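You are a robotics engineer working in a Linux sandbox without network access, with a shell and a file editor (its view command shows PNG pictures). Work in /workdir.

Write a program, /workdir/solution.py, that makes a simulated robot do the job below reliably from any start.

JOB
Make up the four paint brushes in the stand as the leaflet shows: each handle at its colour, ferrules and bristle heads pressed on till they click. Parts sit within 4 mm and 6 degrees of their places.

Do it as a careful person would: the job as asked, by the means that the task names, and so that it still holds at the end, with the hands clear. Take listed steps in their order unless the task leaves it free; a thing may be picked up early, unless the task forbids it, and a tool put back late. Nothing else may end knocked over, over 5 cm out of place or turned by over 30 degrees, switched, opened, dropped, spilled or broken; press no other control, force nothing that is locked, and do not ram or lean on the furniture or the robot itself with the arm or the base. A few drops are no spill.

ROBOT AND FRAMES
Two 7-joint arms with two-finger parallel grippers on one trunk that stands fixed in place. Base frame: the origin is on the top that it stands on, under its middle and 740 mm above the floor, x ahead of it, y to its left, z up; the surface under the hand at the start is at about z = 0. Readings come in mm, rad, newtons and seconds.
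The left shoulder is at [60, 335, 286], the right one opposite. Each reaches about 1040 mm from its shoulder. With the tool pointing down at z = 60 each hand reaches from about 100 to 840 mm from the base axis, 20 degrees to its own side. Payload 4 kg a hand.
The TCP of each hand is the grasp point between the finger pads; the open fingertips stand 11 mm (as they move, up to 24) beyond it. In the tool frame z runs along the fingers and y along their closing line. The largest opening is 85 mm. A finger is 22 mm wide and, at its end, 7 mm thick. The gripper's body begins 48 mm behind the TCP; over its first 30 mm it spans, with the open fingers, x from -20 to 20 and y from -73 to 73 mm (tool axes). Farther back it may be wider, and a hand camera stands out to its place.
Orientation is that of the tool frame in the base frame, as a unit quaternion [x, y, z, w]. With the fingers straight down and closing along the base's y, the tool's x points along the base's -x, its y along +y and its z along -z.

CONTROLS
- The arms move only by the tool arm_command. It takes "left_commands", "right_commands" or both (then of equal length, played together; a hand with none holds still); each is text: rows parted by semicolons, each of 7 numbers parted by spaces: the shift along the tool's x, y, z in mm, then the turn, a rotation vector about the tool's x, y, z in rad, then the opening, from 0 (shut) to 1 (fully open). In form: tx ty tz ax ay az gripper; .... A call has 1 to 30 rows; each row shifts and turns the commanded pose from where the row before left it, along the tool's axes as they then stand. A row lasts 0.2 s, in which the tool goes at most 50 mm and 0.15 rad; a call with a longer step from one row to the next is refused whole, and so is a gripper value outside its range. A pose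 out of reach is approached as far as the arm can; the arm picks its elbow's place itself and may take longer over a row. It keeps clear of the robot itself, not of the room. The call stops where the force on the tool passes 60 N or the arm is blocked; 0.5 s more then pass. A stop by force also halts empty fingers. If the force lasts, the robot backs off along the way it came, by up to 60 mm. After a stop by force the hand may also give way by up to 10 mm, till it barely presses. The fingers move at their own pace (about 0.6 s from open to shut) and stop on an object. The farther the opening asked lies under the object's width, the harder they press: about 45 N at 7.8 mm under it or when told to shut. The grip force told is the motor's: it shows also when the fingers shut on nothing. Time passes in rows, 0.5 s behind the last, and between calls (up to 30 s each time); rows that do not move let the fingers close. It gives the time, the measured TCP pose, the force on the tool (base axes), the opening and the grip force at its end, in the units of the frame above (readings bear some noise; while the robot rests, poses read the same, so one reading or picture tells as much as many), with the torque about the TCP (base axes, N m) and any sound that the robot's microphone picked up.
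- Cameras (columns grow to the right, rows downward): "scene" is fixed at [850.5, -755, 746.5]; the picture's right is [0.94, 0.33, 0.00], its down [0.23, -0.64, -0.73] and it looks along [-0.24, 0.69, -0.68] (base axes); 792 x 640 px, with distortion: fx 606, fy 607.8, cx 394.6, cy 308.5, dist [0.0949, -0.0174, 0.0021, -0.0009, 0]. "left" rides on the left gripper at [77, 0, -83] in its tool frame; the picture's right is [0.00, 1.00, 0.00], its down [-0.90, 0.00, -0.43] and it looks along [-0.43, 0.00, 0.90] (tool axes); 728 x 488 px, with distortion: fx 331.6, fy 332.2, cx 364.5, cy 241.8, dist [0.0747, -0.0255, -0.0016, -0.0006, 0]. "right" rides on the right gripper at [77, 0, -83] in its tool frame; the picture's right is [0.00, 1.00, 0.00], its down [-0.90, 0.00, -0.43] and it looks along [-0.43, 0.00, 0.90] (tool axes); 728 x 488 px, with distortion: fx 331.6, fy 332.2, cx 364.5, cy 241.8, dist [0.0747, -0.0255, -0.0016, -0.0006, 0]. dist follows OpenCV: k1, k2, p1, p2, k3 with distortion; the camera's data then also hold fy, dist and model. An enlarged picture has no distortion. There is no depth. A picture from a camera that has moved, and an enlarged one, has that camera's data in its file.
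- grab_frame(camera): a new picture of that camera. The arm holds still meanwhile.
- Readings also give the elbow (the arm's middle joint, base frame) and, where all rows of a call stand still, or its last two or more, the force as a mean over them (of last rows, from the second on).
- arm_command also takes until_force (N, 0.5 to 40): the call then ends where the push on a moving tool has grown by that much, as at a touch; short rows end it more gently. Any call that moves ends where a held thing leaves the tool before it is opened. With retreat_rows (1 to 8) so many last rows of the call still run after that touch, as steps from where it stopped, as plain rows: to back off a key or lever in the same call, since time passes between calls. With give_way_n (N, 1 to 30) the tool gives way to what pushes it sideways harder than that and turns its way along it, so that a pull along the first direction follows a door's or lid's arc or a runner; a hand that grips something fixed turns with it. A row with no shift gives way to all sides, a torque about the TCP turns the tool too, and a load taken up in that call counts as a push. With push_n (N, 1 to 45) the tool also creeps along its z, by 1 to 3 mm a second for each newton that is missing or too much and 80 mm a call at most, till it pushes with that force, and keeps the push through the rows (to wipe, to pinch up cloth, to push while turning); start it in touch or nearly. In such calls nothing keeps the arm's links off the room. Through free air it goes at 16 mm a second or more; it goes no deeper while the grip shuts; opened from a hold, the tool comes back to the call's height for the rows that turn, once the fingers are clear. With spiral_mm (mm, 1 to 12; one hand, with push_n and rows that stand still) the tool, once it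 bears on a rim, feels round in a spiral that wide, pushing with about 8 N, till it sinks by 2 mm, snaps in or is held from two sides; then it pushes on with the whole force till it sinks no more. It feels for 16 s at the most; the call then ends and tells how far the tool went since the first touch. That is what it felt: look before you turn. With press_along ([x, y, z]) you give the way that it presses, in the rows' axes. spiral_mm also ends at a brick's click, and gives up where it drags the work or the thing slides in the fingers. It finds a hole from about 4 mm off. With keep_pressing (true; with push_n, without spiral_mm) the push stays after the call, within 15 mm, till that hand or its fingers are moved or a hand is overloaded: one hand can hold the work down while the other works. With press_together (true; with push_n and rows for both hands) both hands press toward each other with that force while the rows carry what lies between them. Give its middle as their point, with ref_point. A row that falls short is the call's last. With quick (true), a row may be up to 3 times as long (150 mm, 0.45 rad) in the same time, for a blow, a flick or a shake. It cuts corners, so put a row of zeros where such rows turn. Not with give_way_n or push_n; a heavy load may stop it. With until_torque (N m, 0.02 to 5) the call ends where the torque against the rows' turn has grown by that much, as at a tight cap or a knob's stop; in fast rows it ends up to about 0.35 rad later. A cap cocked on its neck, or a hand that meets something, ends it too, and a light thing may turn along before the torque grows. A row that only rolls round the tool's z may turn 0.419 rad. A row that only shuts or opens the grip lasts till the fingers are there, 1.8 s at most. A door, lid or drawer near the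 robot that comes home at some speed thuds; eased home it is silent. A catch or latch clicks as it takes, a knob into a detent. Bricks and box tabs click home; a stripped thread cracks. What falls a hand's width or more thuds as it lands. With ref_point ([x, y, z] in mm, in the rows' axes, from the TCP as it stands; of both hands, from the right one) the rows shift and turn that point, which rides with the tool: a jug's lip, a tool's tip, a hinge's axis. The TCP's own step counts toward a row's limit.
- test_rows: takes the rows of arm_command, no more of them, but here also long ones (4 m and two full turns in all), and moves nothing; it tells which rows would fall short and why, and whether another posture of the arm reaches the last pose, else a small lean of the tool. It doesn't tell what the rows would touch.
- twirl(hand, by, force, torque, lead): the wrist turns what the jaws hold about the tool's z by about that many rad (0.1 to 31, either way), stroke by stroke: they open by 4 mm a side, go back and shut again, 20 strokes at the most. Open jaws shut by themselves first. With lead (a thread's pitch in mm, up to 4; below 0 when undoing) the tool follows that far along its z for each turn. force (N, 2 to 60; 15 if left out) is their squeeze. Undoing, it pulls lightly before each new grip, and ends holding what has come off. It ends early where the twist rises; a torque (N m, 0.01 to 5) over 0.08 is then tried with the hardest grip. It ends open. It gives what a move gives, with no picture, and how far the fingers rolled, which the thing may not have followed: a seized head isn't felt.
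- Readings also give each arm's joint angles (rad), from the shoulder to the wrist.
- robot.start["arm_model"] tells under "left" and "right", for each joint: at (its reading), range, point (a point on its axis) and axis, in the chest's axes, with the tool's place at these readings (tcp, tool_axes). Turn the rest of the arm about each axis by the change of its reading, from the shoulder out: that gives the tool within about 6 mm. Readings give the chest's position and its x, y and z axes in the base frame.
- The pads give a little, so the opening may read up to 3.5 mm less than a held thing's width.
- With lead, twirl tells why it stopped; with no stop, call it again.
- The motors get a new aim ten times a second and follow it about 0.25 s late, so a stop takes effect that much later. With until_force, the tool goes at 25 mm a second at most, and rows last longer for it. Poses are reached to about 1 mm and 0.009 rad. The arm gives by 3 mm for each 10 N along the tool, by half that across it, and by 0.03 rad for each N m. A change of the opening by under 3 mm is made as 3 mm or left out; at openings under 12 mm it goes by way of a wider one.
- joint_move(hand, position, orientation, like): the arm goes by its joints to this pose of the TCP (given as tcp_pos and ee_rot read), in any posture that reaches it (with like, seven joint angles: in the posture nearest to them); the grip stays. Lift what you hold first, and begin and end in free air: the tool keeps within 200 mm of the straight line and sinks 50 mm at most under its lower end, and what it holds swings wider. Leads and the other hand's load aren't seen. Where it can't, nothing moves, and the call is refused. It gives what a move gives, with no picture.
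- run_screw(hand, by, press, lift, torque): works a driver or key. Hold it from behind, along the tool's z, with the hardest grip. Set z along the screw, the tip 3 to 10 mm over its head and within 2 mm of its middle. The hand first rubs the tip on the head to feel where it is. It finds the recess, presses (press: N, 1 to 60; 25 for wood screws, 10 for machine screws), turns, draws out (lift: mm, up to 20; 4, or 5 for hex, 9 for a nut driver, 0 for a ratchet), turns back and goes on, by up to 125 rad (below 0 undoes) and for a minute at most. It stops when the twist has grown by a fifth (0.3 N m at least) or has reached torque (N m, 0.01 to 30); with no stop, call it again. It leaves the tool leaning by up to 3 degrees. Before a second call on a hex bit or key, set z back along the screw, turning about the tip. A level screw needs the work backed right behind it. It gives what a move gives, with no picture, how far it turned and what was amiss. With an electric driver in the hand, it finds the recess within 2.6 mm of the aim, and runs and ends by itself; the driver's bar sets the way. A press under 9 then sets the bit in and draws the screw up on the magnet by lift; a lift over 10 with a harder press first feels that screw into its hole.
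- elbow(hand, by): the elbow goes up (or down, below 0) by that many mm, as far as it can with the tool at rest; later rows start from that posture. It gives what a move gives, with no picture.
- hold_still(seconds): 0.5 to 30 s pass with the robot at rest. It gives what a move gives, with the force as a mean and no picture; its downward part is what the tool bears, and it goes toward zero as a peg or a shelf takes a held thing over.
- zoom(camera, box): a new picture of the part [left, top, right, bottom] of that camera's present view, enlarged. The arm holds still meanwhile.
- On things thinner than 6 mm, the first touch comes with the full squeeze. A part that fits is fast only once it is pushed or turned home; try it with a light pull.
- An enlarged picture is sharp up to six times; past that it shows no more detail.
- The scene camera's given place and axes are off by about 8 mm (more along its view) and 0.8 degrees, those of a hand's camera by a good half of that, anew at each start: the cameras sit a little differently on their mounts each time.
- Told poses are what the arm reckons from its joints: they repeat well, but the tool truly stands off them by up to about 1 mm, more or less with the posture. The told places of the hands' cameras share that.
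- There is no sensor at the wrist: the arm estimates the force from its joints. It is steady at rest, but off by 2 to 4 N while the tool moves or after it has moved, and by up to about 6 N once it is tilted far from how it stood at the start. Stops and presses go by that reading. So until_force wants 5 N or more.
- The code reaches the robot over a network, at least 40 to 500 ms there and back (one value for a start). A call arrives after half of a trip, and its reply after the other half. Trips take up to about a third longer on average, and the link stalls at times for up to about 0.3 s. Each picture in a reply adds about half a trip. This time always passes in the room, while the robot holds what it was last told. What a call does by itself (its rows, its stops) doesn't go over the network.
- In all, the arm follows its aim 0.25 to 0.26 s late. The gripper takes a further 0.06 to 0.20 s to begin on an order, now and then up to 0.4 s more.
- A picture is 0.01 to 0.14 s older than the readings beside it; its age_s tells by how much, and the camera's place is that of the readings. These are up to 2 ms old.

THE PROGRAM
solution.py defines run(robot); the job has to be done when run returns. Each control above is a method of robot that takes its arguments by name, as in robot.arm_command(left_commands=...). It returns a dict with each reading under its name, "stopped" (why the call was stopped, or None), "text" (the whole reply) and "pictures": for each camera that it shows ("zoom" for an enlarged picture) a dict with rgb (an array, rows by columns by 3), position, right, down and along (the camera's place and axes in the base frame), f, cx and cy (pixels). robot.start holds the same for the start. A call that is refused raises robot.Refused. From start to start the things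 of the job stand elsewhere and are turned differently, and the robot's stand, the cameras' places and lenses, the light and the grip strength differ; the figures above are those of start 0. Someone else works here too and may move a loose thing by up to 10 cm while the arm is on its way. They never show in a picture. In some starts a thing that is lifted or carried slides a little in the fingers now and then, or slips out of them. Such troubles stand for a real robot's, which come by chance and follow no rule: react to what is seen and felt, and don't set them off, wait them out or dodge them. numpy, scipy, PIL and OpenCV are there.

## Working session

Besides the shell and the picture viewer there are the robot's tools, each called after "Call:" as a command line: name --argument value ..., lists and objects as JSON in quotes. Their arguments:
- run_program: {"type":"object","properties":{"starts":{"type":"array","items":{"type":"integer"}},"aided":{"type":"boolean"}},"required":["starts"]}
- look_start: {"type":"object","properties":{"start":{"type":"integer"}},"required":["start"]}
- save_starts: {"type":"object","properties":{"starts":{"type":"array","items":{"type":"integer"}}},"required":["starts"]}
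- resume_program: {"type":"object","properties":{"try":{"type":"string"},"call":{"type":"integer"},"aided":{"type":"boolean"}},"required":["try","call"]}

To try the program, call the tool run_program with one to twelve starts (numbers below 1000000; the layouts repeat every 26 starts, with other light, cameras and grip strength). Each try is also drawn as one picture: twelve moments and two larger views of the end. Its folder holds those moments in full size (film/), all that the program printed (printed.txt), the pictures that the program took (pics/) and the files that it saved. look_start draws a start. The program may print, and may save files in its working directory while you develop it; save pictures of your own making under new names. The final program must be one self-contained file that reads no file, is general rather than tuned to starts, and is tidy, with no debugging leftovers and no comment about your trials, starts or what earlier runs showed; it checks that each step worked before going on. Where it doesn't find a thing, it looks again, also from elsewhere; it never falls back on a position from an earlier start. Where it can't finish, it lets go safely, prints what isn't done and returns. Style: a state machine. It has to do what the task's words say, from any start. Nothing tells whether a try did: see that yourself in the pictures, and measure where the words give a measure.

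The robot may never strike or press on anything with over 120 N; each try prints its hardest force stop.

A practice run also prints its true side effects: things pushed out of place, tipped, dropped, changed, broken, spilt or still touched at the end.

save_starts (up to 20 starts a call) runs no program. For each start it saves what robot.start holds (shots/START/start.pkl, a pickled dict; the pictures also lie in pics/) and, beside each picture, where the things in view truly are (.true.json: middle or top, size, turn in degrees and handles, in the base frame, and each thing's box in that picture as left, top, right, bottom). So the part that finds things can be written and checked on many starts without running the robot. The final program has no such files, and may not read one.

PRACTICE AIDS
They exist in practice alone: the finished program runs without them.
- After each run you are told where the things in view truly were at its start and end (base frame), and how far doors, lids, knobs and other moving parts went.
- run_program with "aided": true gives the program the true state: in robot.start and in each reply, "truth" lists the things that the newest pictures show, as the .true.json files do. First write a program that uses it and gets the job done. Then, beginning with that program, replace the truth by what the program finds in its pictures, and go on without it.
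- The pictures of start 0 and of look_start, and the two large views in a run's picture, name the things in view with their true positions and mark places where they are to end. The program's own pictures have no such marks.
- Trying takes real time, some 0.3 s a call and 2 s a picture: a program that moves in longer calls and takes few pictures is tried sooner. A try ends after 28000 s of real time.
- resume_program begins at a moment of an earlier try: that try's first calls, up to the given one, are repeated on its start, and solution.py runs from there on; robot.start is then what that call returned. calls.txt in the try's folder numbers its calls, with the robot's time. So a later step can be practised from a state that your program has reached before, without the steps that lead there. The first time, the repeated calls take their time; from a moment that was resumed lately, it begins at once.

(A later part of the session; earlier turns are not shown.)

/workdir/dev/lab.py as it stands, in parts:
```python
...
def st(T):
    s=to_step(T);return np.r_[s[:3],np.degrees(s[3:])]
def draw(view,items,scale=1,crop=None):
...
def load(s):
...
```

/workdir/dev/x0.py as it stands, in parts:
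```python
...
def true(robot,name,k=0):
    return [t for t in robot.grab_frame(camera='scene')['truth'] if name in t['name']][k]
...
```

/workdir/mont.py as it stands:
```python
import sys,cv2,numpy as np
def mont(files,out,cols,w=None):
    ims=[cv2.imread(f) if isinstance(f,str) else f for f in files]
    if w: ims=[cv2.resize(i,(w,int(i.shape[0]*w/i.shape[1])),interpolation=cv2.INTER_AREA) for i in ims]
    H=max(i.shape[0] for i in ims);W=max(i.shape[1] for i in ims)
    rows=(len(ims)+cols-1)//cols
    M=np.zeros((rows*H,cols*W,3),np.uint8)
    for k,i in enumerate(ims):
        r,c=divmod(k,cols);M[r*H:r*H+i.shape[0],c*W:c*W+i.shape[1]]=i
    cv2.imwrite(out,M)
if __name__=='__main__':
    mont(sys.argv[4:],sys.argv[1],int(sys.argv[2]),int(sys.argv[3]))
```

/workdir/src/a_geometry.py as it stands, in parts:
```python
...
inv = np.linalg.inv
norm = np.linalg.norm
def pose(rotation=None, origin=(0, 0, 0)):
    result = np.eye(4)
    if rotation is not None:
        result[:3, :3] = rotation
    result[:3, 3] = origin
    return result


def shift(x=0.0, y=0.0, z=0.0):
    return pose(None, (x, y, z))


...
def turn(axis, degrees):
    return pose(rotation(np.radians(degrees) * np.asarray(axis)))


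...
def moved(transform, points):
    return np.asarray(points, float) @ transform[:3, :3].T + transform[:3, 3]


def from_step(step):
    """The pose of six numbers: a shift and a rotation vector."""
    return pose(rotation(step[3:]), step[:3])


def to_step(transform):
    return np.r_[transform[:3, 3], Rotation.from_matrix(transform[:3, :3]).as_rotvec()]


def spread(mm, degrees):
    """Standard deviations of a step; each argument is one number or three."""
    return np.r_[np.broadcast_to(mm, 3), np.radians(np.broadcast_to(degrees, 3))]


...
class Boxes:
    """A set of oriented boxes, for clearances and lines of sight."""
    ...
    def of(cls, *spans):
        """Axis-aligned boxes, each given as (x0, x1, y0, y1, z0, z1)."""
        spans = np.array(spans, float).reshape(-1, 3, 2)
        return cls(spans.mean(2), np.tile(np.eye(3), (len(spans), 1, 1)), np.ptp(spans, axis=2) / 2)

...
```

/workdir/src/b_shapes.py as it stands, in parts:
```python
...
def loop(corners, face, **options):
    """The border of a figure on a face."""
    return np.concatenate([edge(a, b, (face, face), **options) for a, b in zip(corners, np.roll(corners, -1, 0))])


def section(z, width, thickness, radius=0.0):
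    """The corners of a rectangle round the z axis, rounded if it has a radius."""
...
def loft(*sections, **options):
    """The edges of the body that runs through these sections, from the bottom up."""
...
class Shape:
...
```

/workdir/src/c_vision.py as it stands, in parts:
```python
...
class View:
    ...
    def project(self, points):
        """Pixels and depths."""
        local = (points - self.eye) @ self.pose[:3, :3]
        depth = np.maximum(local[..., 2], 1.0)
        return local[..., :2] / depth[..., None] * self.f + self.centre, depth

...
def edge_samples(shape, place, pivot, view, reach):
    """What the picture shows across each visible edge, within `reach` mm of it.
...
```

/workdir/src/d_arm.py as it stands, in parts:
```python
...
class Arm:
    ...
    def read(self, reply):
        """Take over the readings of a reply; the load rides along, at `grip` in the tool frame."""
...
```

View /workdir/m1.png

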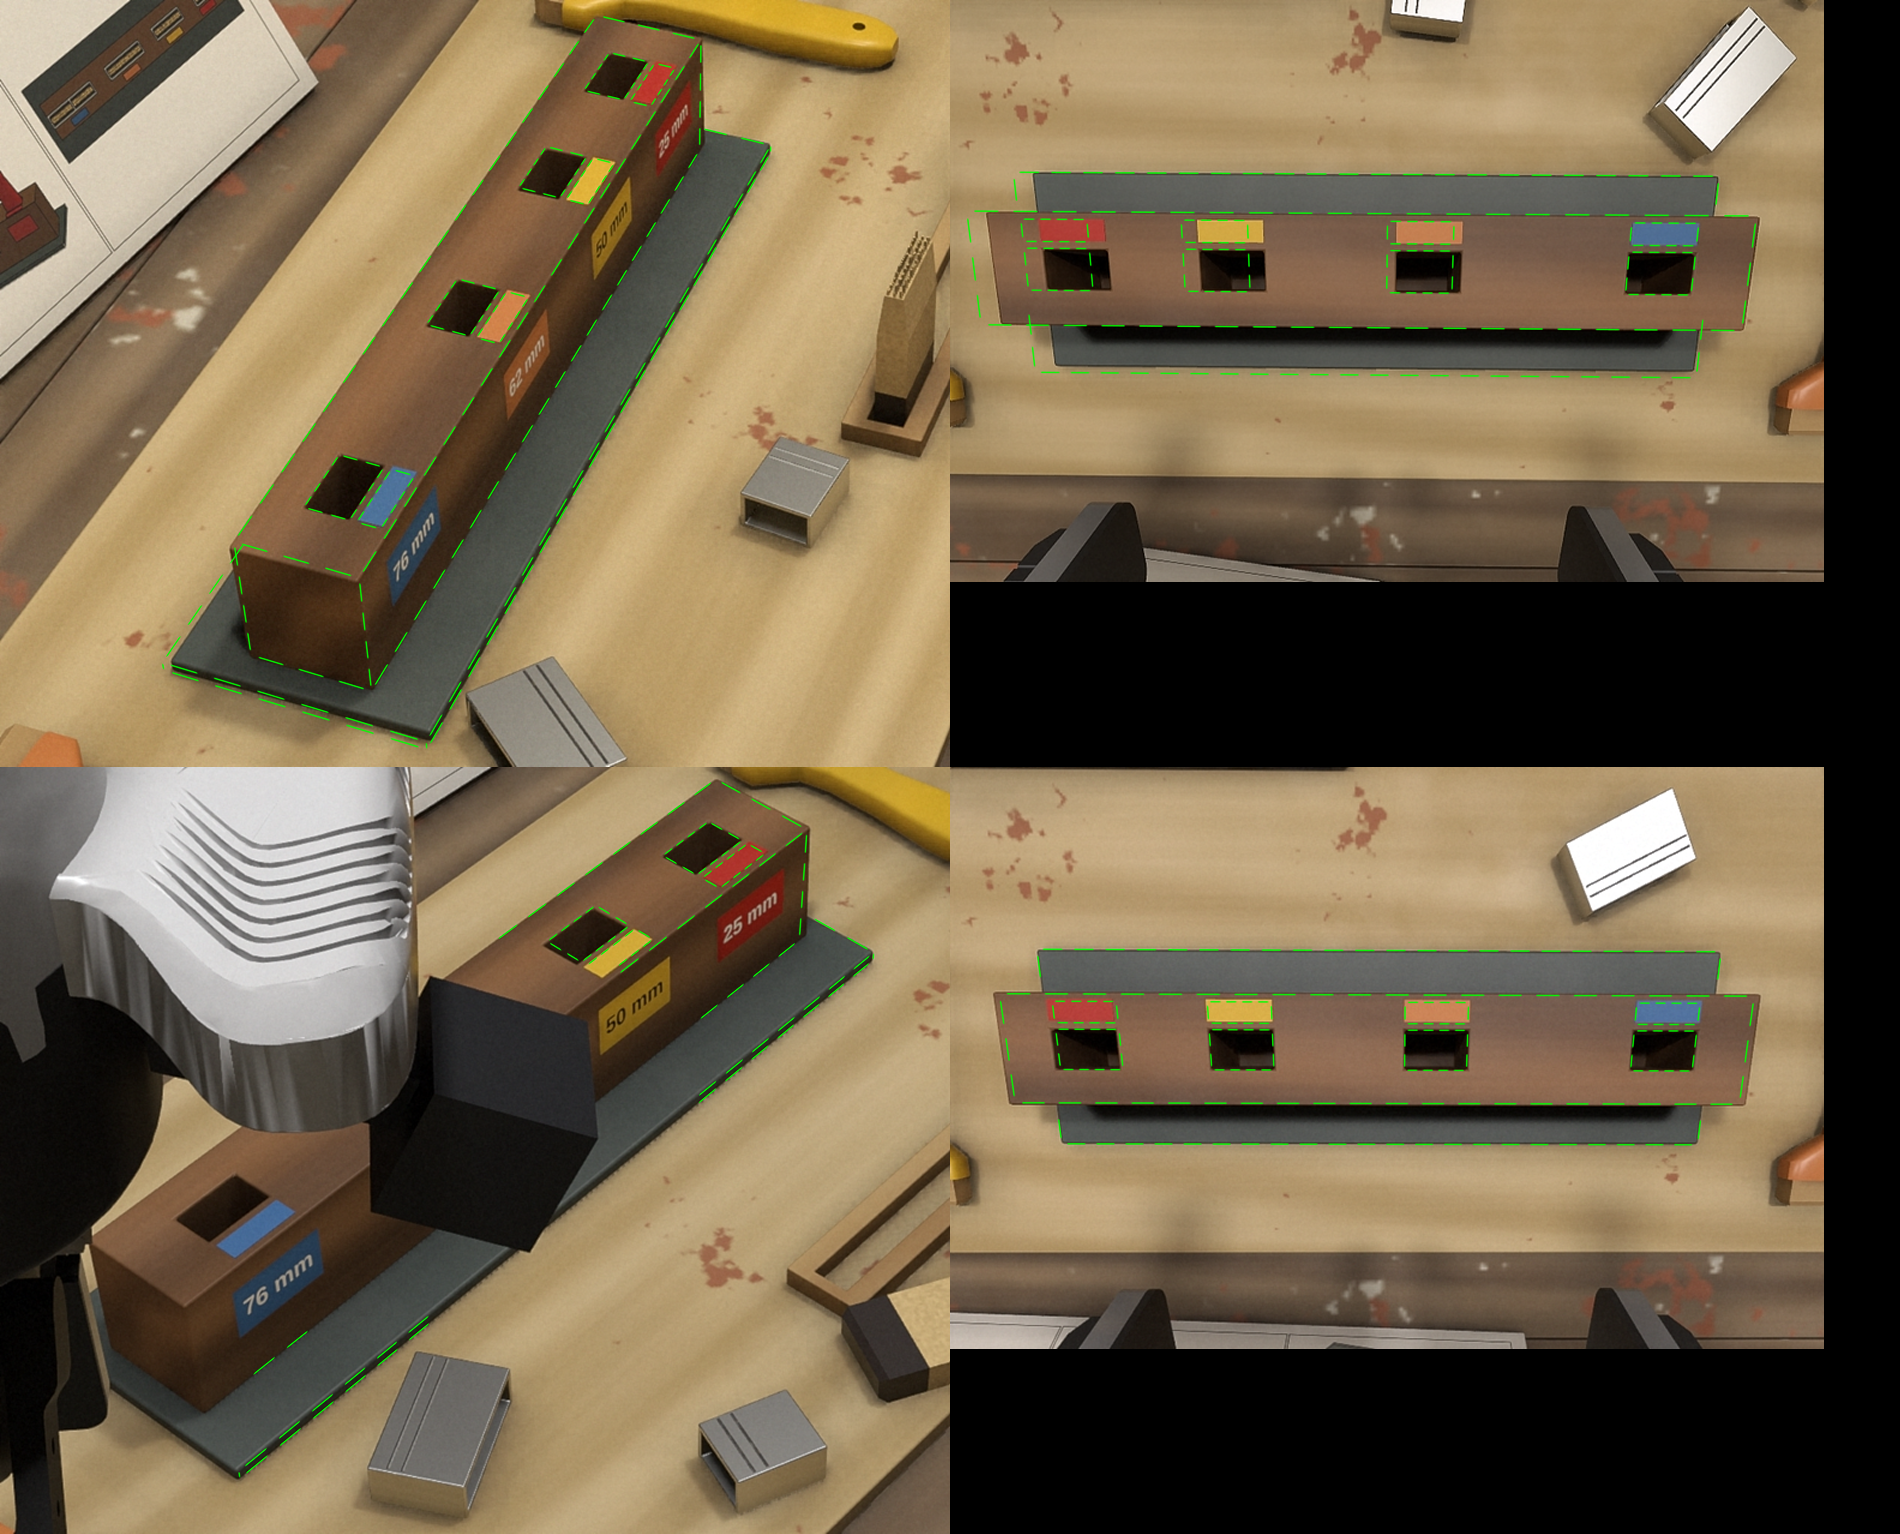

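```bash
cd /workdir && cat >> dev/lab.py <<'EOF'
def solve_dims(make,P,free,obs,reach,width,sig=3.0):
    """obs: list of [key,pose,views,slack]; one Gauss-Newton step over dims with poses marginalised."""
    A=np.eye(len(free))/sig**2;b=np.zeros(len(free));cache={};back=[];tot=[0,0]
    for o in obs:
        key,T,views,slack=o
        if key not in cache:
            S=make(P,key);D=[]
            for k in free:
                Q=dict(P);Q[k]+=1e-5;D.append((make(Q,key).edges['middle']-S.edges['middle'])/1e-5)
            cache[key]=S,np.stack(D,2)
        S,D=cache[key]
        sm=[x for v in views if (x:=edge_samples(S,T,T,v,reach))]
        if not sm: continue
        w,J,tg,sg,ch=map(np.concatenate,zip(*sm))
        r=tg[:,BINS];h=w*sg[:,BINS]*np.exp(-.5*(r/width)**2);tot[0]+=h.sum();tot[1]+=w.sum();h=h/4/width**2
        K=np.einsum('ni,nik->nk',J[:,:3],D[ch])
        H=J.T@(J*h[:,None])+np.diag(slack**-2.);C=J.T@(K*h[:,None]);g=J.T@(h*r)
        A+=K.T@(K*h[:,None])-C.T@inv(H)@C;b+=K.T@(h*r)-C.T@inv(H)@g;back.append((o,H,C,g))
    d=np.linalg.solve(A,b)
    for k,x in zip(free,d): P[k]+=x
    for o,H,C,g in back: o[1]=o[1]@from_step(inv(H)@(g-C@d))
    return tot[0]/tot[1],np.sqrt(np.diag(inv(A)))
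EOF
cat > dev/t1.py <<'EOF'
exec(open('/workdir/dev/lab.py').read())
def make(P,key):
    e=[loft((P['pz'],P['bw'],P['bl']),(P['top'],P['bw'],P['bl']),piece=16.3),loft((9,100,350),(P['pz'],100,350),piece=16.3)]
    for k in 'boyr':
        e.append(loop(section(P['top'],P['su'],P['sv'])+P[k]*Y,Z,weight=2));e.append(loop(section(P['top'],P['lu'],P['lv'])+(P['lc'],P[k],0),Z,weight=2))
    return Shape(np.concatenate(e),Boxes.of((-22,22,-160,160,15.5,68)))
for s in (0,4,6,8,17,25):
    P=dict(pz=13,bw=46,bl=326,top=70,su=17.6,sv=27.6,lu=9,lv=28,lc=15.6,b=-124.5,o=-25,y=60,r=127)
    S=make(P,0);d=load(s);obs=[]
    for x in d['data']:
        if x['tag'] not in('cal','stand'): continue
        v=x['view']
        f=fit(S,d['B'],[v],spread(12 if x['cam']=='scene' else 4,.7),30 if x['cam']=='scene' else 12,50)
        obs.append([0,f.pose,[v],spread(12,1.5)])
    for r,w in [(6,2.5)]*5+[(4,1.2)]*4+[(2.5,.6)]*4+[(2,.35)]*4:
        sh,sd=solve_dims(make,P,list(P),obs,r,w)
    print(s,'%.2f'%sh,{k:round(float(x),2) for k,x in P.items()})
print(sd)
EOF
python dev/t1.py
```

```text
0 0.84 {'pz': 15.33, 'bw': 48.07, 'bl': 329.4, 'top': 70.92, 'su': 16.95, 'sv': 27.92, 'lu': 9.28, 'lv': 28.28, 'lc': 16.5, 'b': -125.06, 'o': -25.1, 'y': 59.99, 'r': 128.01}
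4 0.87 {'pz': 13.39, 'bw': 47.86, 'bl': 328.04, 'top': 70.17, 'su': 17.05, 'sv': 27.98, 'lu': 9.19, 'lv': 28.16, 'lc': 16.4, 'b': -124.62, 'o': -25.06, 'y': 59.67, 'r': 127.39}
6 0.83 {'pz': 14.77, 'bw': 48.02, 'bl': 328.57, 'top': 71.15, 'su': 16.63, 'sv': 27.63, 'lu': 9.32, 'lv': 28.31, 'lc': 16.52, 'b': -124.82, 'o': -25.05, 'y': 59.86, 'r': 127.71}
8 0.85 {'pz': 14.41, 'bw': 48.03, 'bl': 329.16, 'top': 70.32, 'su': 16.92, 'sv': 27.9, 'lu': 9.3, 'lv': 28.33, 'lc': 16.5, 'b': -125.09, 'o': -25.25, 'y': 59.82, 'r': 127.83}
17 0.86 {'pz': 14.11, 'bw': 47.97, 'bl': 329.1, 'top': 69.96, 'su': 17.05, 'sv': 28.01, 'lu': 9.2, 'lv': 28.24, 'lc': 16.43, 'b': -124.91, 'o': -25.06, 'y': 59.93, 'r': 127.87}
25 0.85 {'pz': 15.46, 'bw': 48.15, 'bl': 329.24, 'top': 71.26, 'su': 16.82, 'sv': 27.79, 'lu': 9.33, 'lv': 28.36, 'lc': 16.51, 'b': -125.03, 'o': -25.09, 'y': 60.0, 'r': 128.0}
[0.13 0.03 0.17 0.17 0.02 0.03 0.02 0.04 0.02 0.07 0.06 0.06 0.08]
```

```bash
cd /workdir && cat > dev/t1.py <<'EOF'
exec(open('/workdir/dev/lab.py').read())
def make(P,key):
    e=[loft((P['bz'],P['bw2'],P['bl2']),(P['top'],P['bw'],P['bl']),piece=16.3),loft((P['p0'],P['pw'],P['pl']),(P['pz'],P['pw'],P['pl']),piece=16.1)]
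    for k in (-125,-25,60,128):
        e.append(loop(section(70,P['su'],P['sv'])+k*Y,Z,weight=2));e.append(loop(section(P['lz'],P['lu'],P['lv'])+(P['lc'],k,0),Z,weight=2))
    return Shape(np.concatenate(e),Boxes.of((-23,23,-163,163,15.5,68)))
P=dict(pz=14,p0=9,bz=14,bw=48,bl=329,bw2=48,bl2=329,top=70,su=17,sv=28,lu=9.2,lv=28.2,lc=16.5,lz=70,pw=100,pl=350)
obs=[];meta=[]
for s in (0,4,6,8,17,25):
    S=make(P,0);d=load(s)
    for x in d['data']:
        if x['tag'] not in('cal','stand'): continue
        v=x['view']
        f=fit(S,d['B'],[v],spread(12 if x['cam']=='scene' else 4,.7),30 if x['cam']=='scene' else 12,50)
        print('%.2f'%f.share,end=' ')
        obs.append([0,f.pose,[v],spread(12,1.5)]);meta.append((s,x['cam'],x['tool'],d['B'],d['mounts']))
    print()
for r,w in [(6,2.5)]*3+[(4,1.2)]*3+[(2.5,.6)]*4+[(2,.35)]*4:
    sh,sd=solve_dims(make,P,list(P),obs,r,w)
print(s,'%.2f'%sh,{k:round(float(x),2) for k,x in P.items()})
pickle.dump([(m,o[1],o[2][0].pose) for m,o in zip(meta,obs)],open('dev/standfits.pkl','wb'))
import collections
c=collections.Counter()
for f in glob.glob('shots/*/pics/*scene.true.json'):
    j=json.load(open(f));j=j if isinstance(j,list) else list(j.values())[0]
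    for t in j:
        if t['name']=='brush stand': c[str((t['centre'],t['yaw'],t['foot_top_z']))]+=1
print(c)
EOF
python dev/t1.py
```

```text
0.70 0.85 0.86 0.79 0.87 0.88 0.83 0.82 0.76 0.82 0.85 0.85 
0.71 0.85 0.87 0.86 0.88 0.89 0.86 0.78 0.86 0.89 0.84 
0.74 0.80 0.71 0.74 0.74 0.76 0.76 0.84 0.84 0.76 0.85 0.87 0.87 
0.72 0.83 0.85 0.82 0.86 0.85 0.84 0.75 0.86 0.87 0.84 
0.68 0.84 0.86 0.78 0.87 0.88 0.86 0.87 0.79 0.86 0.88 0.88 
0.66 0.83 0.86 0.77 0.85 0.85 0.86 0.82 0.81 0.83 0.84 0.84 
25 0.87 {'pz': 14.47, 'p0': 10.09, 'bz': 14.78, 'bw': 48.13, 'bl': 329.56, 'bw2': 46.51, 'bl2': 328.79, 'top': 69.95, 'su': 16.94, 'sv': 27.93, 'lu': 9.26, 'lv': 28.29, 'lc': 16.47, 'lz': 70.84, 'pw': 100.0, 'pl': 349.96}Traceback (most recent call last):
  File "/workdir/dev/t1.py", line 26, in <module>
    for t in j:
             ^
TypeError: 'float' object is not iterable
```

```bash
cd /workdir && cat > dev/t2.py <<'EOF'
exec(open('/workdir/dev/lab.py').read())
F=pickle.load(open('dev/standfits.pkl','rb'));out={}
for s in (0,4,6,8,17,25):
    G=[f for f in F if f[0][0]==s and f[0][1]!='scene'];B=G[0][0][3]
    def res(x):
        S=B@from_step(x[:6]);r=[x[:6]/spread(10,1),x[6:12]/spread(4,.4),x[12:]/spread(4,.4)]
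        for (_,cam,tool,_,_),T,C in G:
            e=from_step(x[6:12] if cam=='left' else x[12:])
            r.append(to_step(inv(S@shift(z=70))@C@e@inv(C)@T@shift(z=70))/spread(.4,.1))
        return np.concatenate(r)
    x=least_squares(res,np.zeros(18)).x
    print(s,'stand',st(from_step(x[:6])),'L',st(from_step(x[6:12])),'R',st(from_step(x[12:])))
    r=res(x).reshape(-1,6)[3:]*[.4,.4,.4,.1,.1,.1];print('   rms',r.std(0),abs(r).max(0))
    if s==6: print(r)
    sc=[f for f in F if f[0][0]==s and f[0][1]=='scene'][0];S=B@from_step(x[:6])
    out[s]=dict(B=S,left=from_step(x[6:12]),right=from_step(x[12:]),scene=inv(sc[2])@S@inv(sc[1])@sc[2]);print('   scene',st(out[s]['scene']))
pickle.dump(out,open('dev/cal.pkl','wb'))
print(open('shots/0/pics/000_scene.true.json').read()[:300])
EOF
python dev/t2.py; grep -h -i "stand" all.txt | sort | uniq -c | sort -rn | head -8
```

```text
0 stand [-0.52 -0.06  0.4  -0.03  0.15 -0.22] L [ 6.21  3.94  1.01  0.19 -0.05 -0.32] R [ 1.15  3.63  1.21  0.08 -0.1  -0.01]
   rms [0.33 0.19 0.17 0.08 0.21 0.03] [0.52 0.35 0.38 0.19 0.48 0.06]
   scene [ 5.96 -6.35  4.58 -0.59 -0.01  0.37]
4 stand [ 0.04  0.23 -0.79 -0.04  0.09 -0.38] L [2.3  1.16 0.14 0.   0.33 0.45] R [ 6.78  3.23  2.44  0.15 -0.03 -0.07]
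   rms [0.26 0.31 0.2  0.07 0.11 0.02] [0.43 0.45 0.43 0.13 0.27 0.04]
   scene [  2.97  -1.83 -12.58  -0.87   0.39   1.06]
6 stand [ 0.04 -0.55 -0.53 -0.06  0.1  -0.01] L [-1.86 -3.19  7.44 -0.39 -0.1  -0.17] R [-1.74 -5.71  2.05 -0.08 -0.27  0.14]
   rms [0.13 0.26 0.16 0.11 0.29 0.03] [0.21 0.53 0.28 0.26 0.71 0.09]
[[-0.18  0.   -0.07  0.02 -0.27 -0.  ]
 [ 0.08 -0.53  0.25 -0.26 -0.19 -0.02]
 [-0.14 -0.41 -0.21 -0.06  0.71 -0.03]
 [-0.21 -0.03  0.02  0.2  -0.2  -0.01]
 [ 0.16 -0.06 -0.01  0.01 -0.08 -0.02]
 [ 0.11 -0.24  0.02 -0.03 -0.08  0.04]
 [ 0.09  0.18  0.11  0.   -0.19  0.  ]
 [-0.01  0.26  0.12 -0.14 -0.12 -0.02]
 [-0.11  0.1   0.18  0.04  0.51  0.09]
 [ 0.13  0.25 -0.28  0.12 -0.1  -0.02]
 [-0.04  0.18 -0.22  0.08 -0.01 -0.03]
 [ 0.12  0.28  0.08  0.01  0.02  0.01]]
   scene [ 1.71 -5.   21.64 -0.39  0.61 -0.87]
8 stand [ 0.74  0.71  0.1   0.1   0.04 -0.06] L [ 3.82 -8.21  4.83 -0.42 -0.37 -0.2 ] R [-5.53  2.73  4.12  0.44  0.23 -0.26]
   rms [0.16 0.2  0.1  0.11 0.23 0.03] [0.29 0.33 0.16 0.24 0.66 0.06]
   scene [-12.09   4.34   7.55  -0.37  -0.4    0.17]
17 stand [-0.61 -0.1   0.64 -0.09  0.26 -0.09] L [ 0.36 -2.35  4.75  0.33  0.07  0.15] R [ 3.19  2.67 -4.88  0.06  0.26 -0.44]
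   rms [0.42 0.4  0.21 0.07 0.23 0.03] [0.83 0.59 0.49 0.18 0.62 0.07]
   scene [ 3.84  3.87 -1.18 -0.25 -0.32 -0.31]
25 stand [ 0.47  0.39 -0.13 -0.02  0.03  0.03] L [ 3.86 -2.58 -8.07 -0.48  0.29  0.35] R [-1.69 -1.4  -4.15 -0.49 -0.04  0.03]
   rms [0.4  0.19 0.23 0.05 0.03 0.02] [0.52 0.34 0.44 0.11 0.07 0.04]
   scene [ 6.18 -3.61  4.86  0.65 -0.57 -0.21]
{"time_s": 0.0, "things": [{"name": "blue brush handle", "centre": [482.0, -375.0, 17.0], "size": [80.0, 17.0, 163.0], "yaw": 90.0, "tilt": 90, "foot_top_z": [8.0, 26.0], "box": [160, 420, 286, 486]}, {"name": "orange brush handle", "centre": [482.0, -270.0, 17.0], "size": [66.0, 17.0, 163.0], "yaw"
     13    brush stand [483, -15, 40] [350, 100, 61] 90 0 [9, 70] 
      8    brush stand [472, 72, 40] [350, 100, 61] 45 0 [9, 70] 
      4    brush stand [458, 13, 40] [350, 100, 61] 135 0 [9, 70] 
      3    brush stand [423, -23, 40] [350, 100, 61] 135 0 [9, 70] 
      2    brush stand [533, 35, 40] [350, 100, 61] 90 0 [9, 70] 
```

```bash
cd /workdir && cat >> dev/lab.py <<'EOF'
def loadcal(s):
    d=load(s);c=pickle.load(open('/workdir/dev/cal.pkl','rb'))[s];d['B']=c['B']
    for x in d['data']: x['view'].pose=x['view'].pose@c[x['cam']]
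    return d
EOF
python -c "
exec(open('/workdir/dev/lab.py').read())
ims=[]
for s,ks in ((8,(19,20,22,24,35,31)),(17,('twin','wide tin'))):
    d=load(s)['data']
    for k in ks:
        for x in ([d[k]] if isinstance(k,int) else [x for x in d if k in x['tag']]):
            im=x['pic']['rgb'][...,::-1];h,w=im.shape[:2];ims.append(im[:,(w-h)//2:(w-h)//2+h])
mont(ims,'m1.png',4,420)
"; ls runs/010_start1/*.png runs/009_start1/*.png | tr '\n' ' '
```

```text
runs/009_start1/film.png runs/009_start1/s01_righthover.png runs/009_start1/s02_lefthover.png runs/009_start1/s03_scene.png runs/010_start1/film.png runs/010_start1/s01_right.png runs/010_start1/s02_left.png runs/010_start1/s03_right.png runs/010_start1/s04_scene.png runs/010_start1/s05_left.png runs/010_start1/s06_left.png runs/010_start1/s07_scene.png 
```

View /workdir/m1.png

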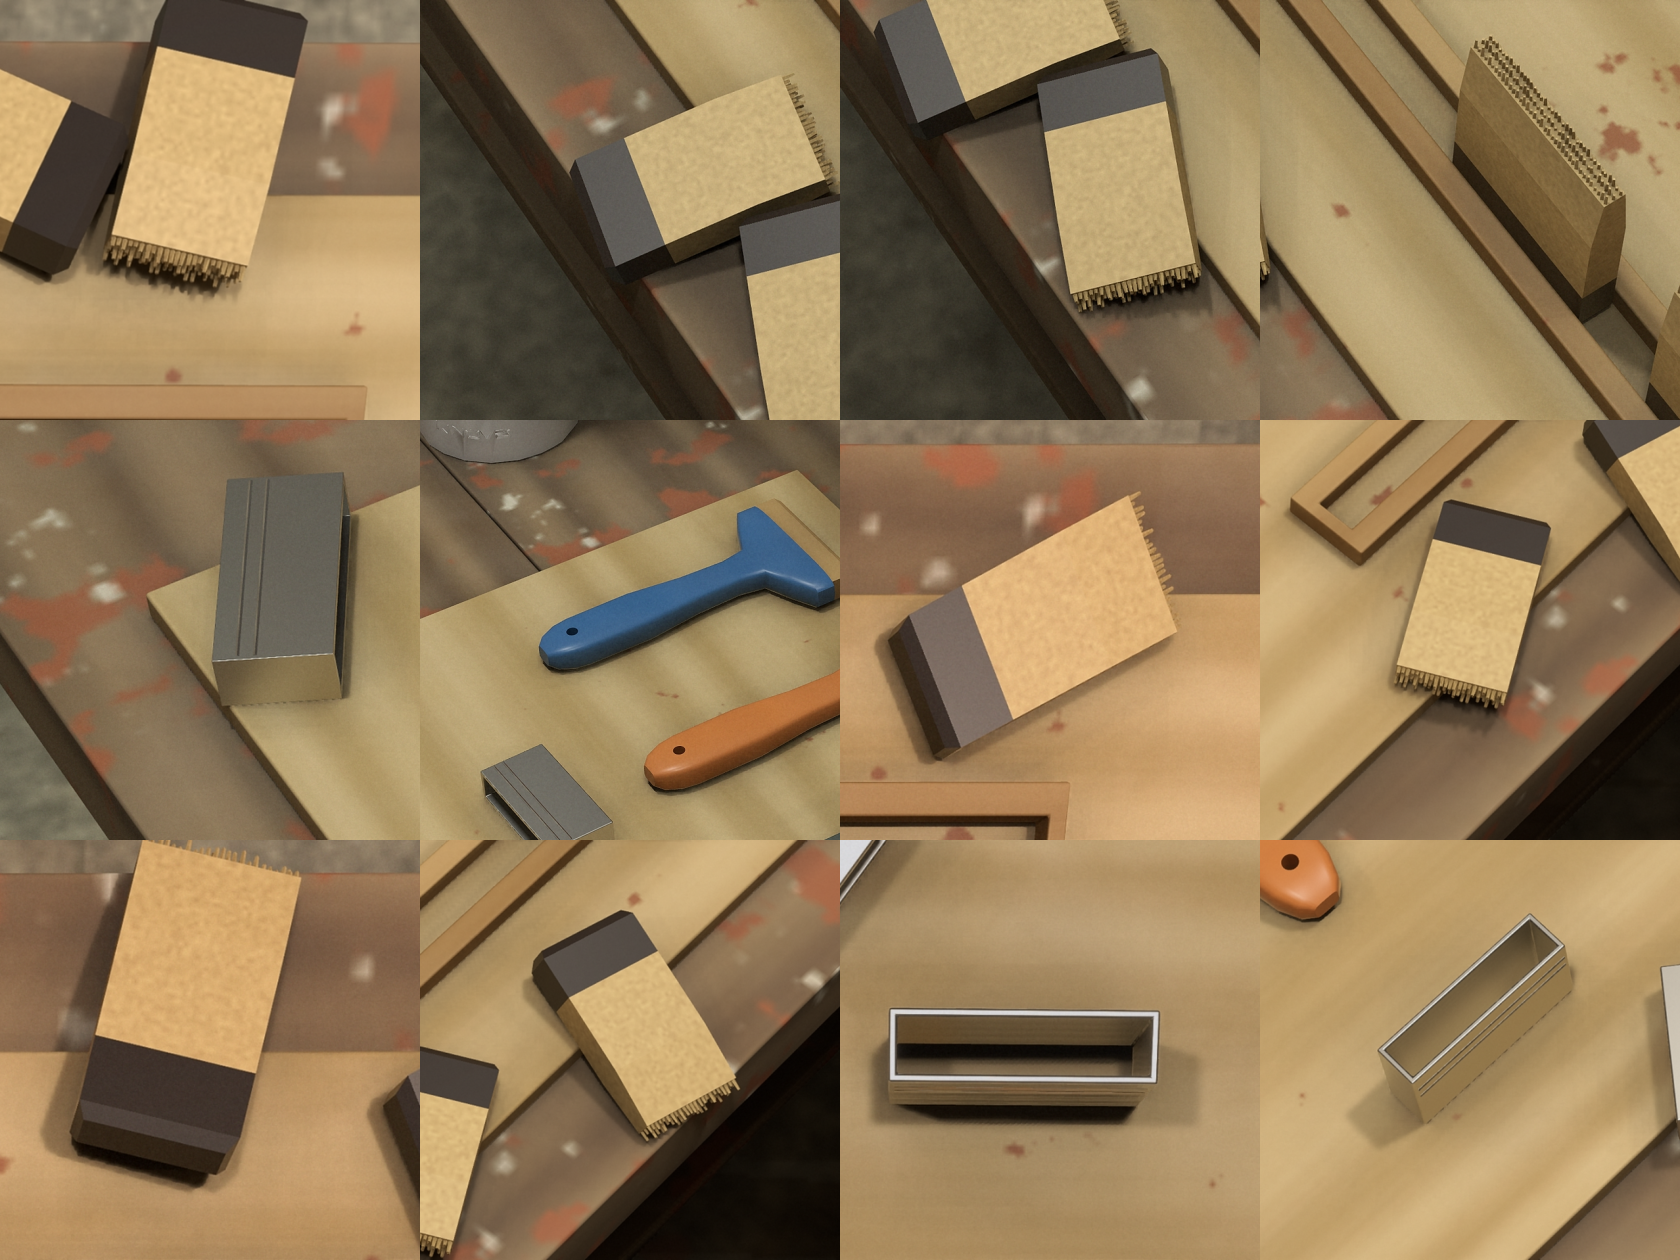

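```bash
cd /workdir && python mont.py m1.png 3 520 runs/009_start1/s0*.png runs/010_start1/s0[134567]*.png
cat > dev/t3.py <<'EOF'
exec(open('/workdir/dev/lab.py').read())
HS=[0,3,10,22,50,75,95,110,122,136,145,149]
def make(P,key):
    kind,W=key
    if kind=='ferrule':
        W+=P['fw'];T=P['ft'];H=P['fh']
        e=[loft((0,W,T),(H,W,T),piece=7.1),loop(section(H,W-2*P['wall'],T-2*P['wall']),Z,piece=7.1),loop(section(0,W-2*P['wall0'],T-2*P['wall0']),-Z,piece=7.1)]
        return Shape(np.concatenate(e),Boxes.of())
    if kind=='head':
        W+=P['w%d'%W];T=P['ht']
        e=[loft((0,W-2*P['cw'],T-2*P['ct']),(P['cz'],W,T),(P['pl'],W,T),(P['tz'],W+P['mw'],P['mt']),(P['hz'],W+P['tw'],P['tt']),piece=7.1)]
        e[0]['crease'][abs(e[0]['middle'][:,2]-P['pl'])<1e-7]=1
        return Shape(np.concatenate(e),Boxes.of())
    secs=[(h,P['a%d'%h]+(W if h>130 else 0),P['t%d'%h],P['t%d'%h]*P['r' if h<130 else 'r2']) for h in HS]
    secs=[(P.get('z%d'%s[0],s[0]),)+s[1:] for s in secs]
    body=loft(*secs,piece=7.1)
    ten=loft((P['z149'],W+P['nw'],P['nt']),(163-P['nc'],W+P['nw'],P['nt']),(163,W+P['nw']-2*P['nd'],P['nt']-2*P['nd']),piece=7.1)
    ten=ten[ten['middle'][:,2]>P['z149']+.1]
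    return Shape(np.r_[body,ten],Boxes.of((-W/2+1,W/2-1,-7.5,7.5,137,148),(-W/2+3,W/2-3,-5,5,148,161)))
P=dict(fw=0,ft=17,fh=34,wall=1.5,wall0=1.5,w61=0,w49=0,w36=0,w24=0,ht=12,cw=2,ct=2,cz=2.5,pl=17,tz=44,hz=65,mw=0,mt=12,tw=0,tt=7,r=.4,r2=.2,nw=-4,nt=13,nc=2,nd=1.5,z0=0,z122=122,z136=136,z149=149)
for h,a,t in zip(HS,[8,16,22,26,26,22,19.4,18.8,23,0,0,0],[6,11,14,15,15,14,13,13,14,17,17,17]): P['a%d'%h]=a;P['t%d'%h]=t
obs=[];meta=[]
for s in (0,4,6,8,17,25):
    d=loadcal(s);D=d['data']
    for a,b in zip(D,D[1:]):
        if a['tag'] in('cal','over','stand') or a['cam']=='scene': continue
        vs=[a['view']]+([b['view']] if b['tag']==a['tag'] and b['cam']=='scene' else [])
        t=min([t for t in a['truth'] if t['name']==a['tag']],key=lambda t:norm(vs[0].project(np.array(t['centre']))[0]-vs[0].size/2))
        key=(a['tag'].split()[-1],t['size'][0]);S=make(P,key);h=t['size'][2]/2;fs=[]
        for flip in(0,180):
          for roll in ((0,) if t['foot_top_z'][0]>6 else (-15,0,15)):
            T=shift(*t['centre'])@turn(Z,t['yaw']+flip)@turn(X,t['tilt'])@turn(Z,roll)@shift(z=-h)
            fs.append((fit(S,T,vs,spread(1,(3,1,3)),4,h),flip))
        f,flip=max(fs,key=lambda f:f[0].evidence)
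        if s in(8,) or f.share<.5: print(s,a['tag'],flip,'%.2f'%f.share,moved(f.pose,h*Z)-t['centre'])
        obs.append([key,f.pose,vs,spread(1,1)]);meta.append((s,t))
for r,w in [(4,1.2)]*5+[(2.5,.6)]*5+[(2,.35)]*4:
    sh,sd=solve_dims(make,P,list(P),obs,r,w,.5)
print('%.2f'%sh,{k:round(float(x),2) for k,x in P.items()})
pickle.dump([(m,o[0],o[1]) for m,o in zip(meta,obs)],open('dev/partfits.pkl','wb'))
ims=[]
for (s,t),o in zip(meta,obs):
    if s==17 and t['name'].split()[0] in('blue','twin','wide','double'): ims+=[draw(v,[(make(P,o[0]),o[1],(0,255,0))],crop=400) for v in o[2]]
mont(ims,'m2.png',4)
EOF
python dev/t3.py
```

```text
4 twin bristle head 0 0.49 [-0.32  1.92  1.04]
8 yellow brush handle 180 0.64 [0.37 0.34 1.9 ]
8 red brush handle 180 0.66 [ 1.24 -0.06  1.56]
8 twin bristle head 0 0.62 [0.28 0.11 0.34]
8 twin bristle head 0 0.58 [ 0.94 -0.42 -0.26]
8 wide bristle head 0 0.69 [ 1.19 -0.36  0.83]
8 medium bristle head 180 0.66 [ 0.78 -0.51 -0.44]
8 narrow bristle head 180 0.67 [ 0.63  0.27 -0.52]
8 blue brush handle 180 0.55 [ 1.03 -0.88  0.73]
8 orange brush handle 180 0.56 [ 1.7  -0.85  1.58]
8 double tin ferrule 180 0.65 [ 0.91 -0.14 -0.28]
8 wide tin ferrule 180 0.77 [ 1.18 -0.1  -0.28]
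8 medium tin ferrule 0 0.75 [ 1.66 -0.2   0.28]
8 narrow tin ferrule 180 0.71 [1.47 0.08 0.58]
0.72 {'fw': -0.23, 'ft': 16.92, 'fh': 33.81, 'wall': 1.5, 'wall0': 1.84, 'w61': 0.48, 'w49': 0.57, 'w36': 0.57, 'w24': 0.47, 'ht': 12.55, 'cw': 1.54, 'ct': 2.17, 'cz': 4.92, 'pl': 17.99, 'tz': 47.23, 'hz': 66.11, 'mw': -0.04, 'mt': 12.3, 'tw': 0.03, 'tt': 6.82, 'r': 0.34, 'r2': 0.43, 'nw': -4.3, 'nt': 12.38, 'nc': 2.82, 'nd': 1.63, 'z0': -0.01, 'z122': 120.84, 'z136': 135.56, 'z149': 147.89, 'a0': 10.0, 't0': 7.51, 'a3': 15.83, 't3': 10.87, 'a10': 23.58, 't10': 14.76, 'a22': 26.25, 't22': 15.54, 'a50': 26.82, 't50': 16.5, 'a75': 22.32, 't75': 15.09, 'a95': 18.96, 't95': 14.9, 'a110': 18.67, 't110': 14.44, 'a122': 22.58, 't122': 13.2, 'a136': -1.76, 't136': 19.34, 'a145': 0.54, 't145': 18.73, 'a149': 0.37, 't149': 18.05}
```

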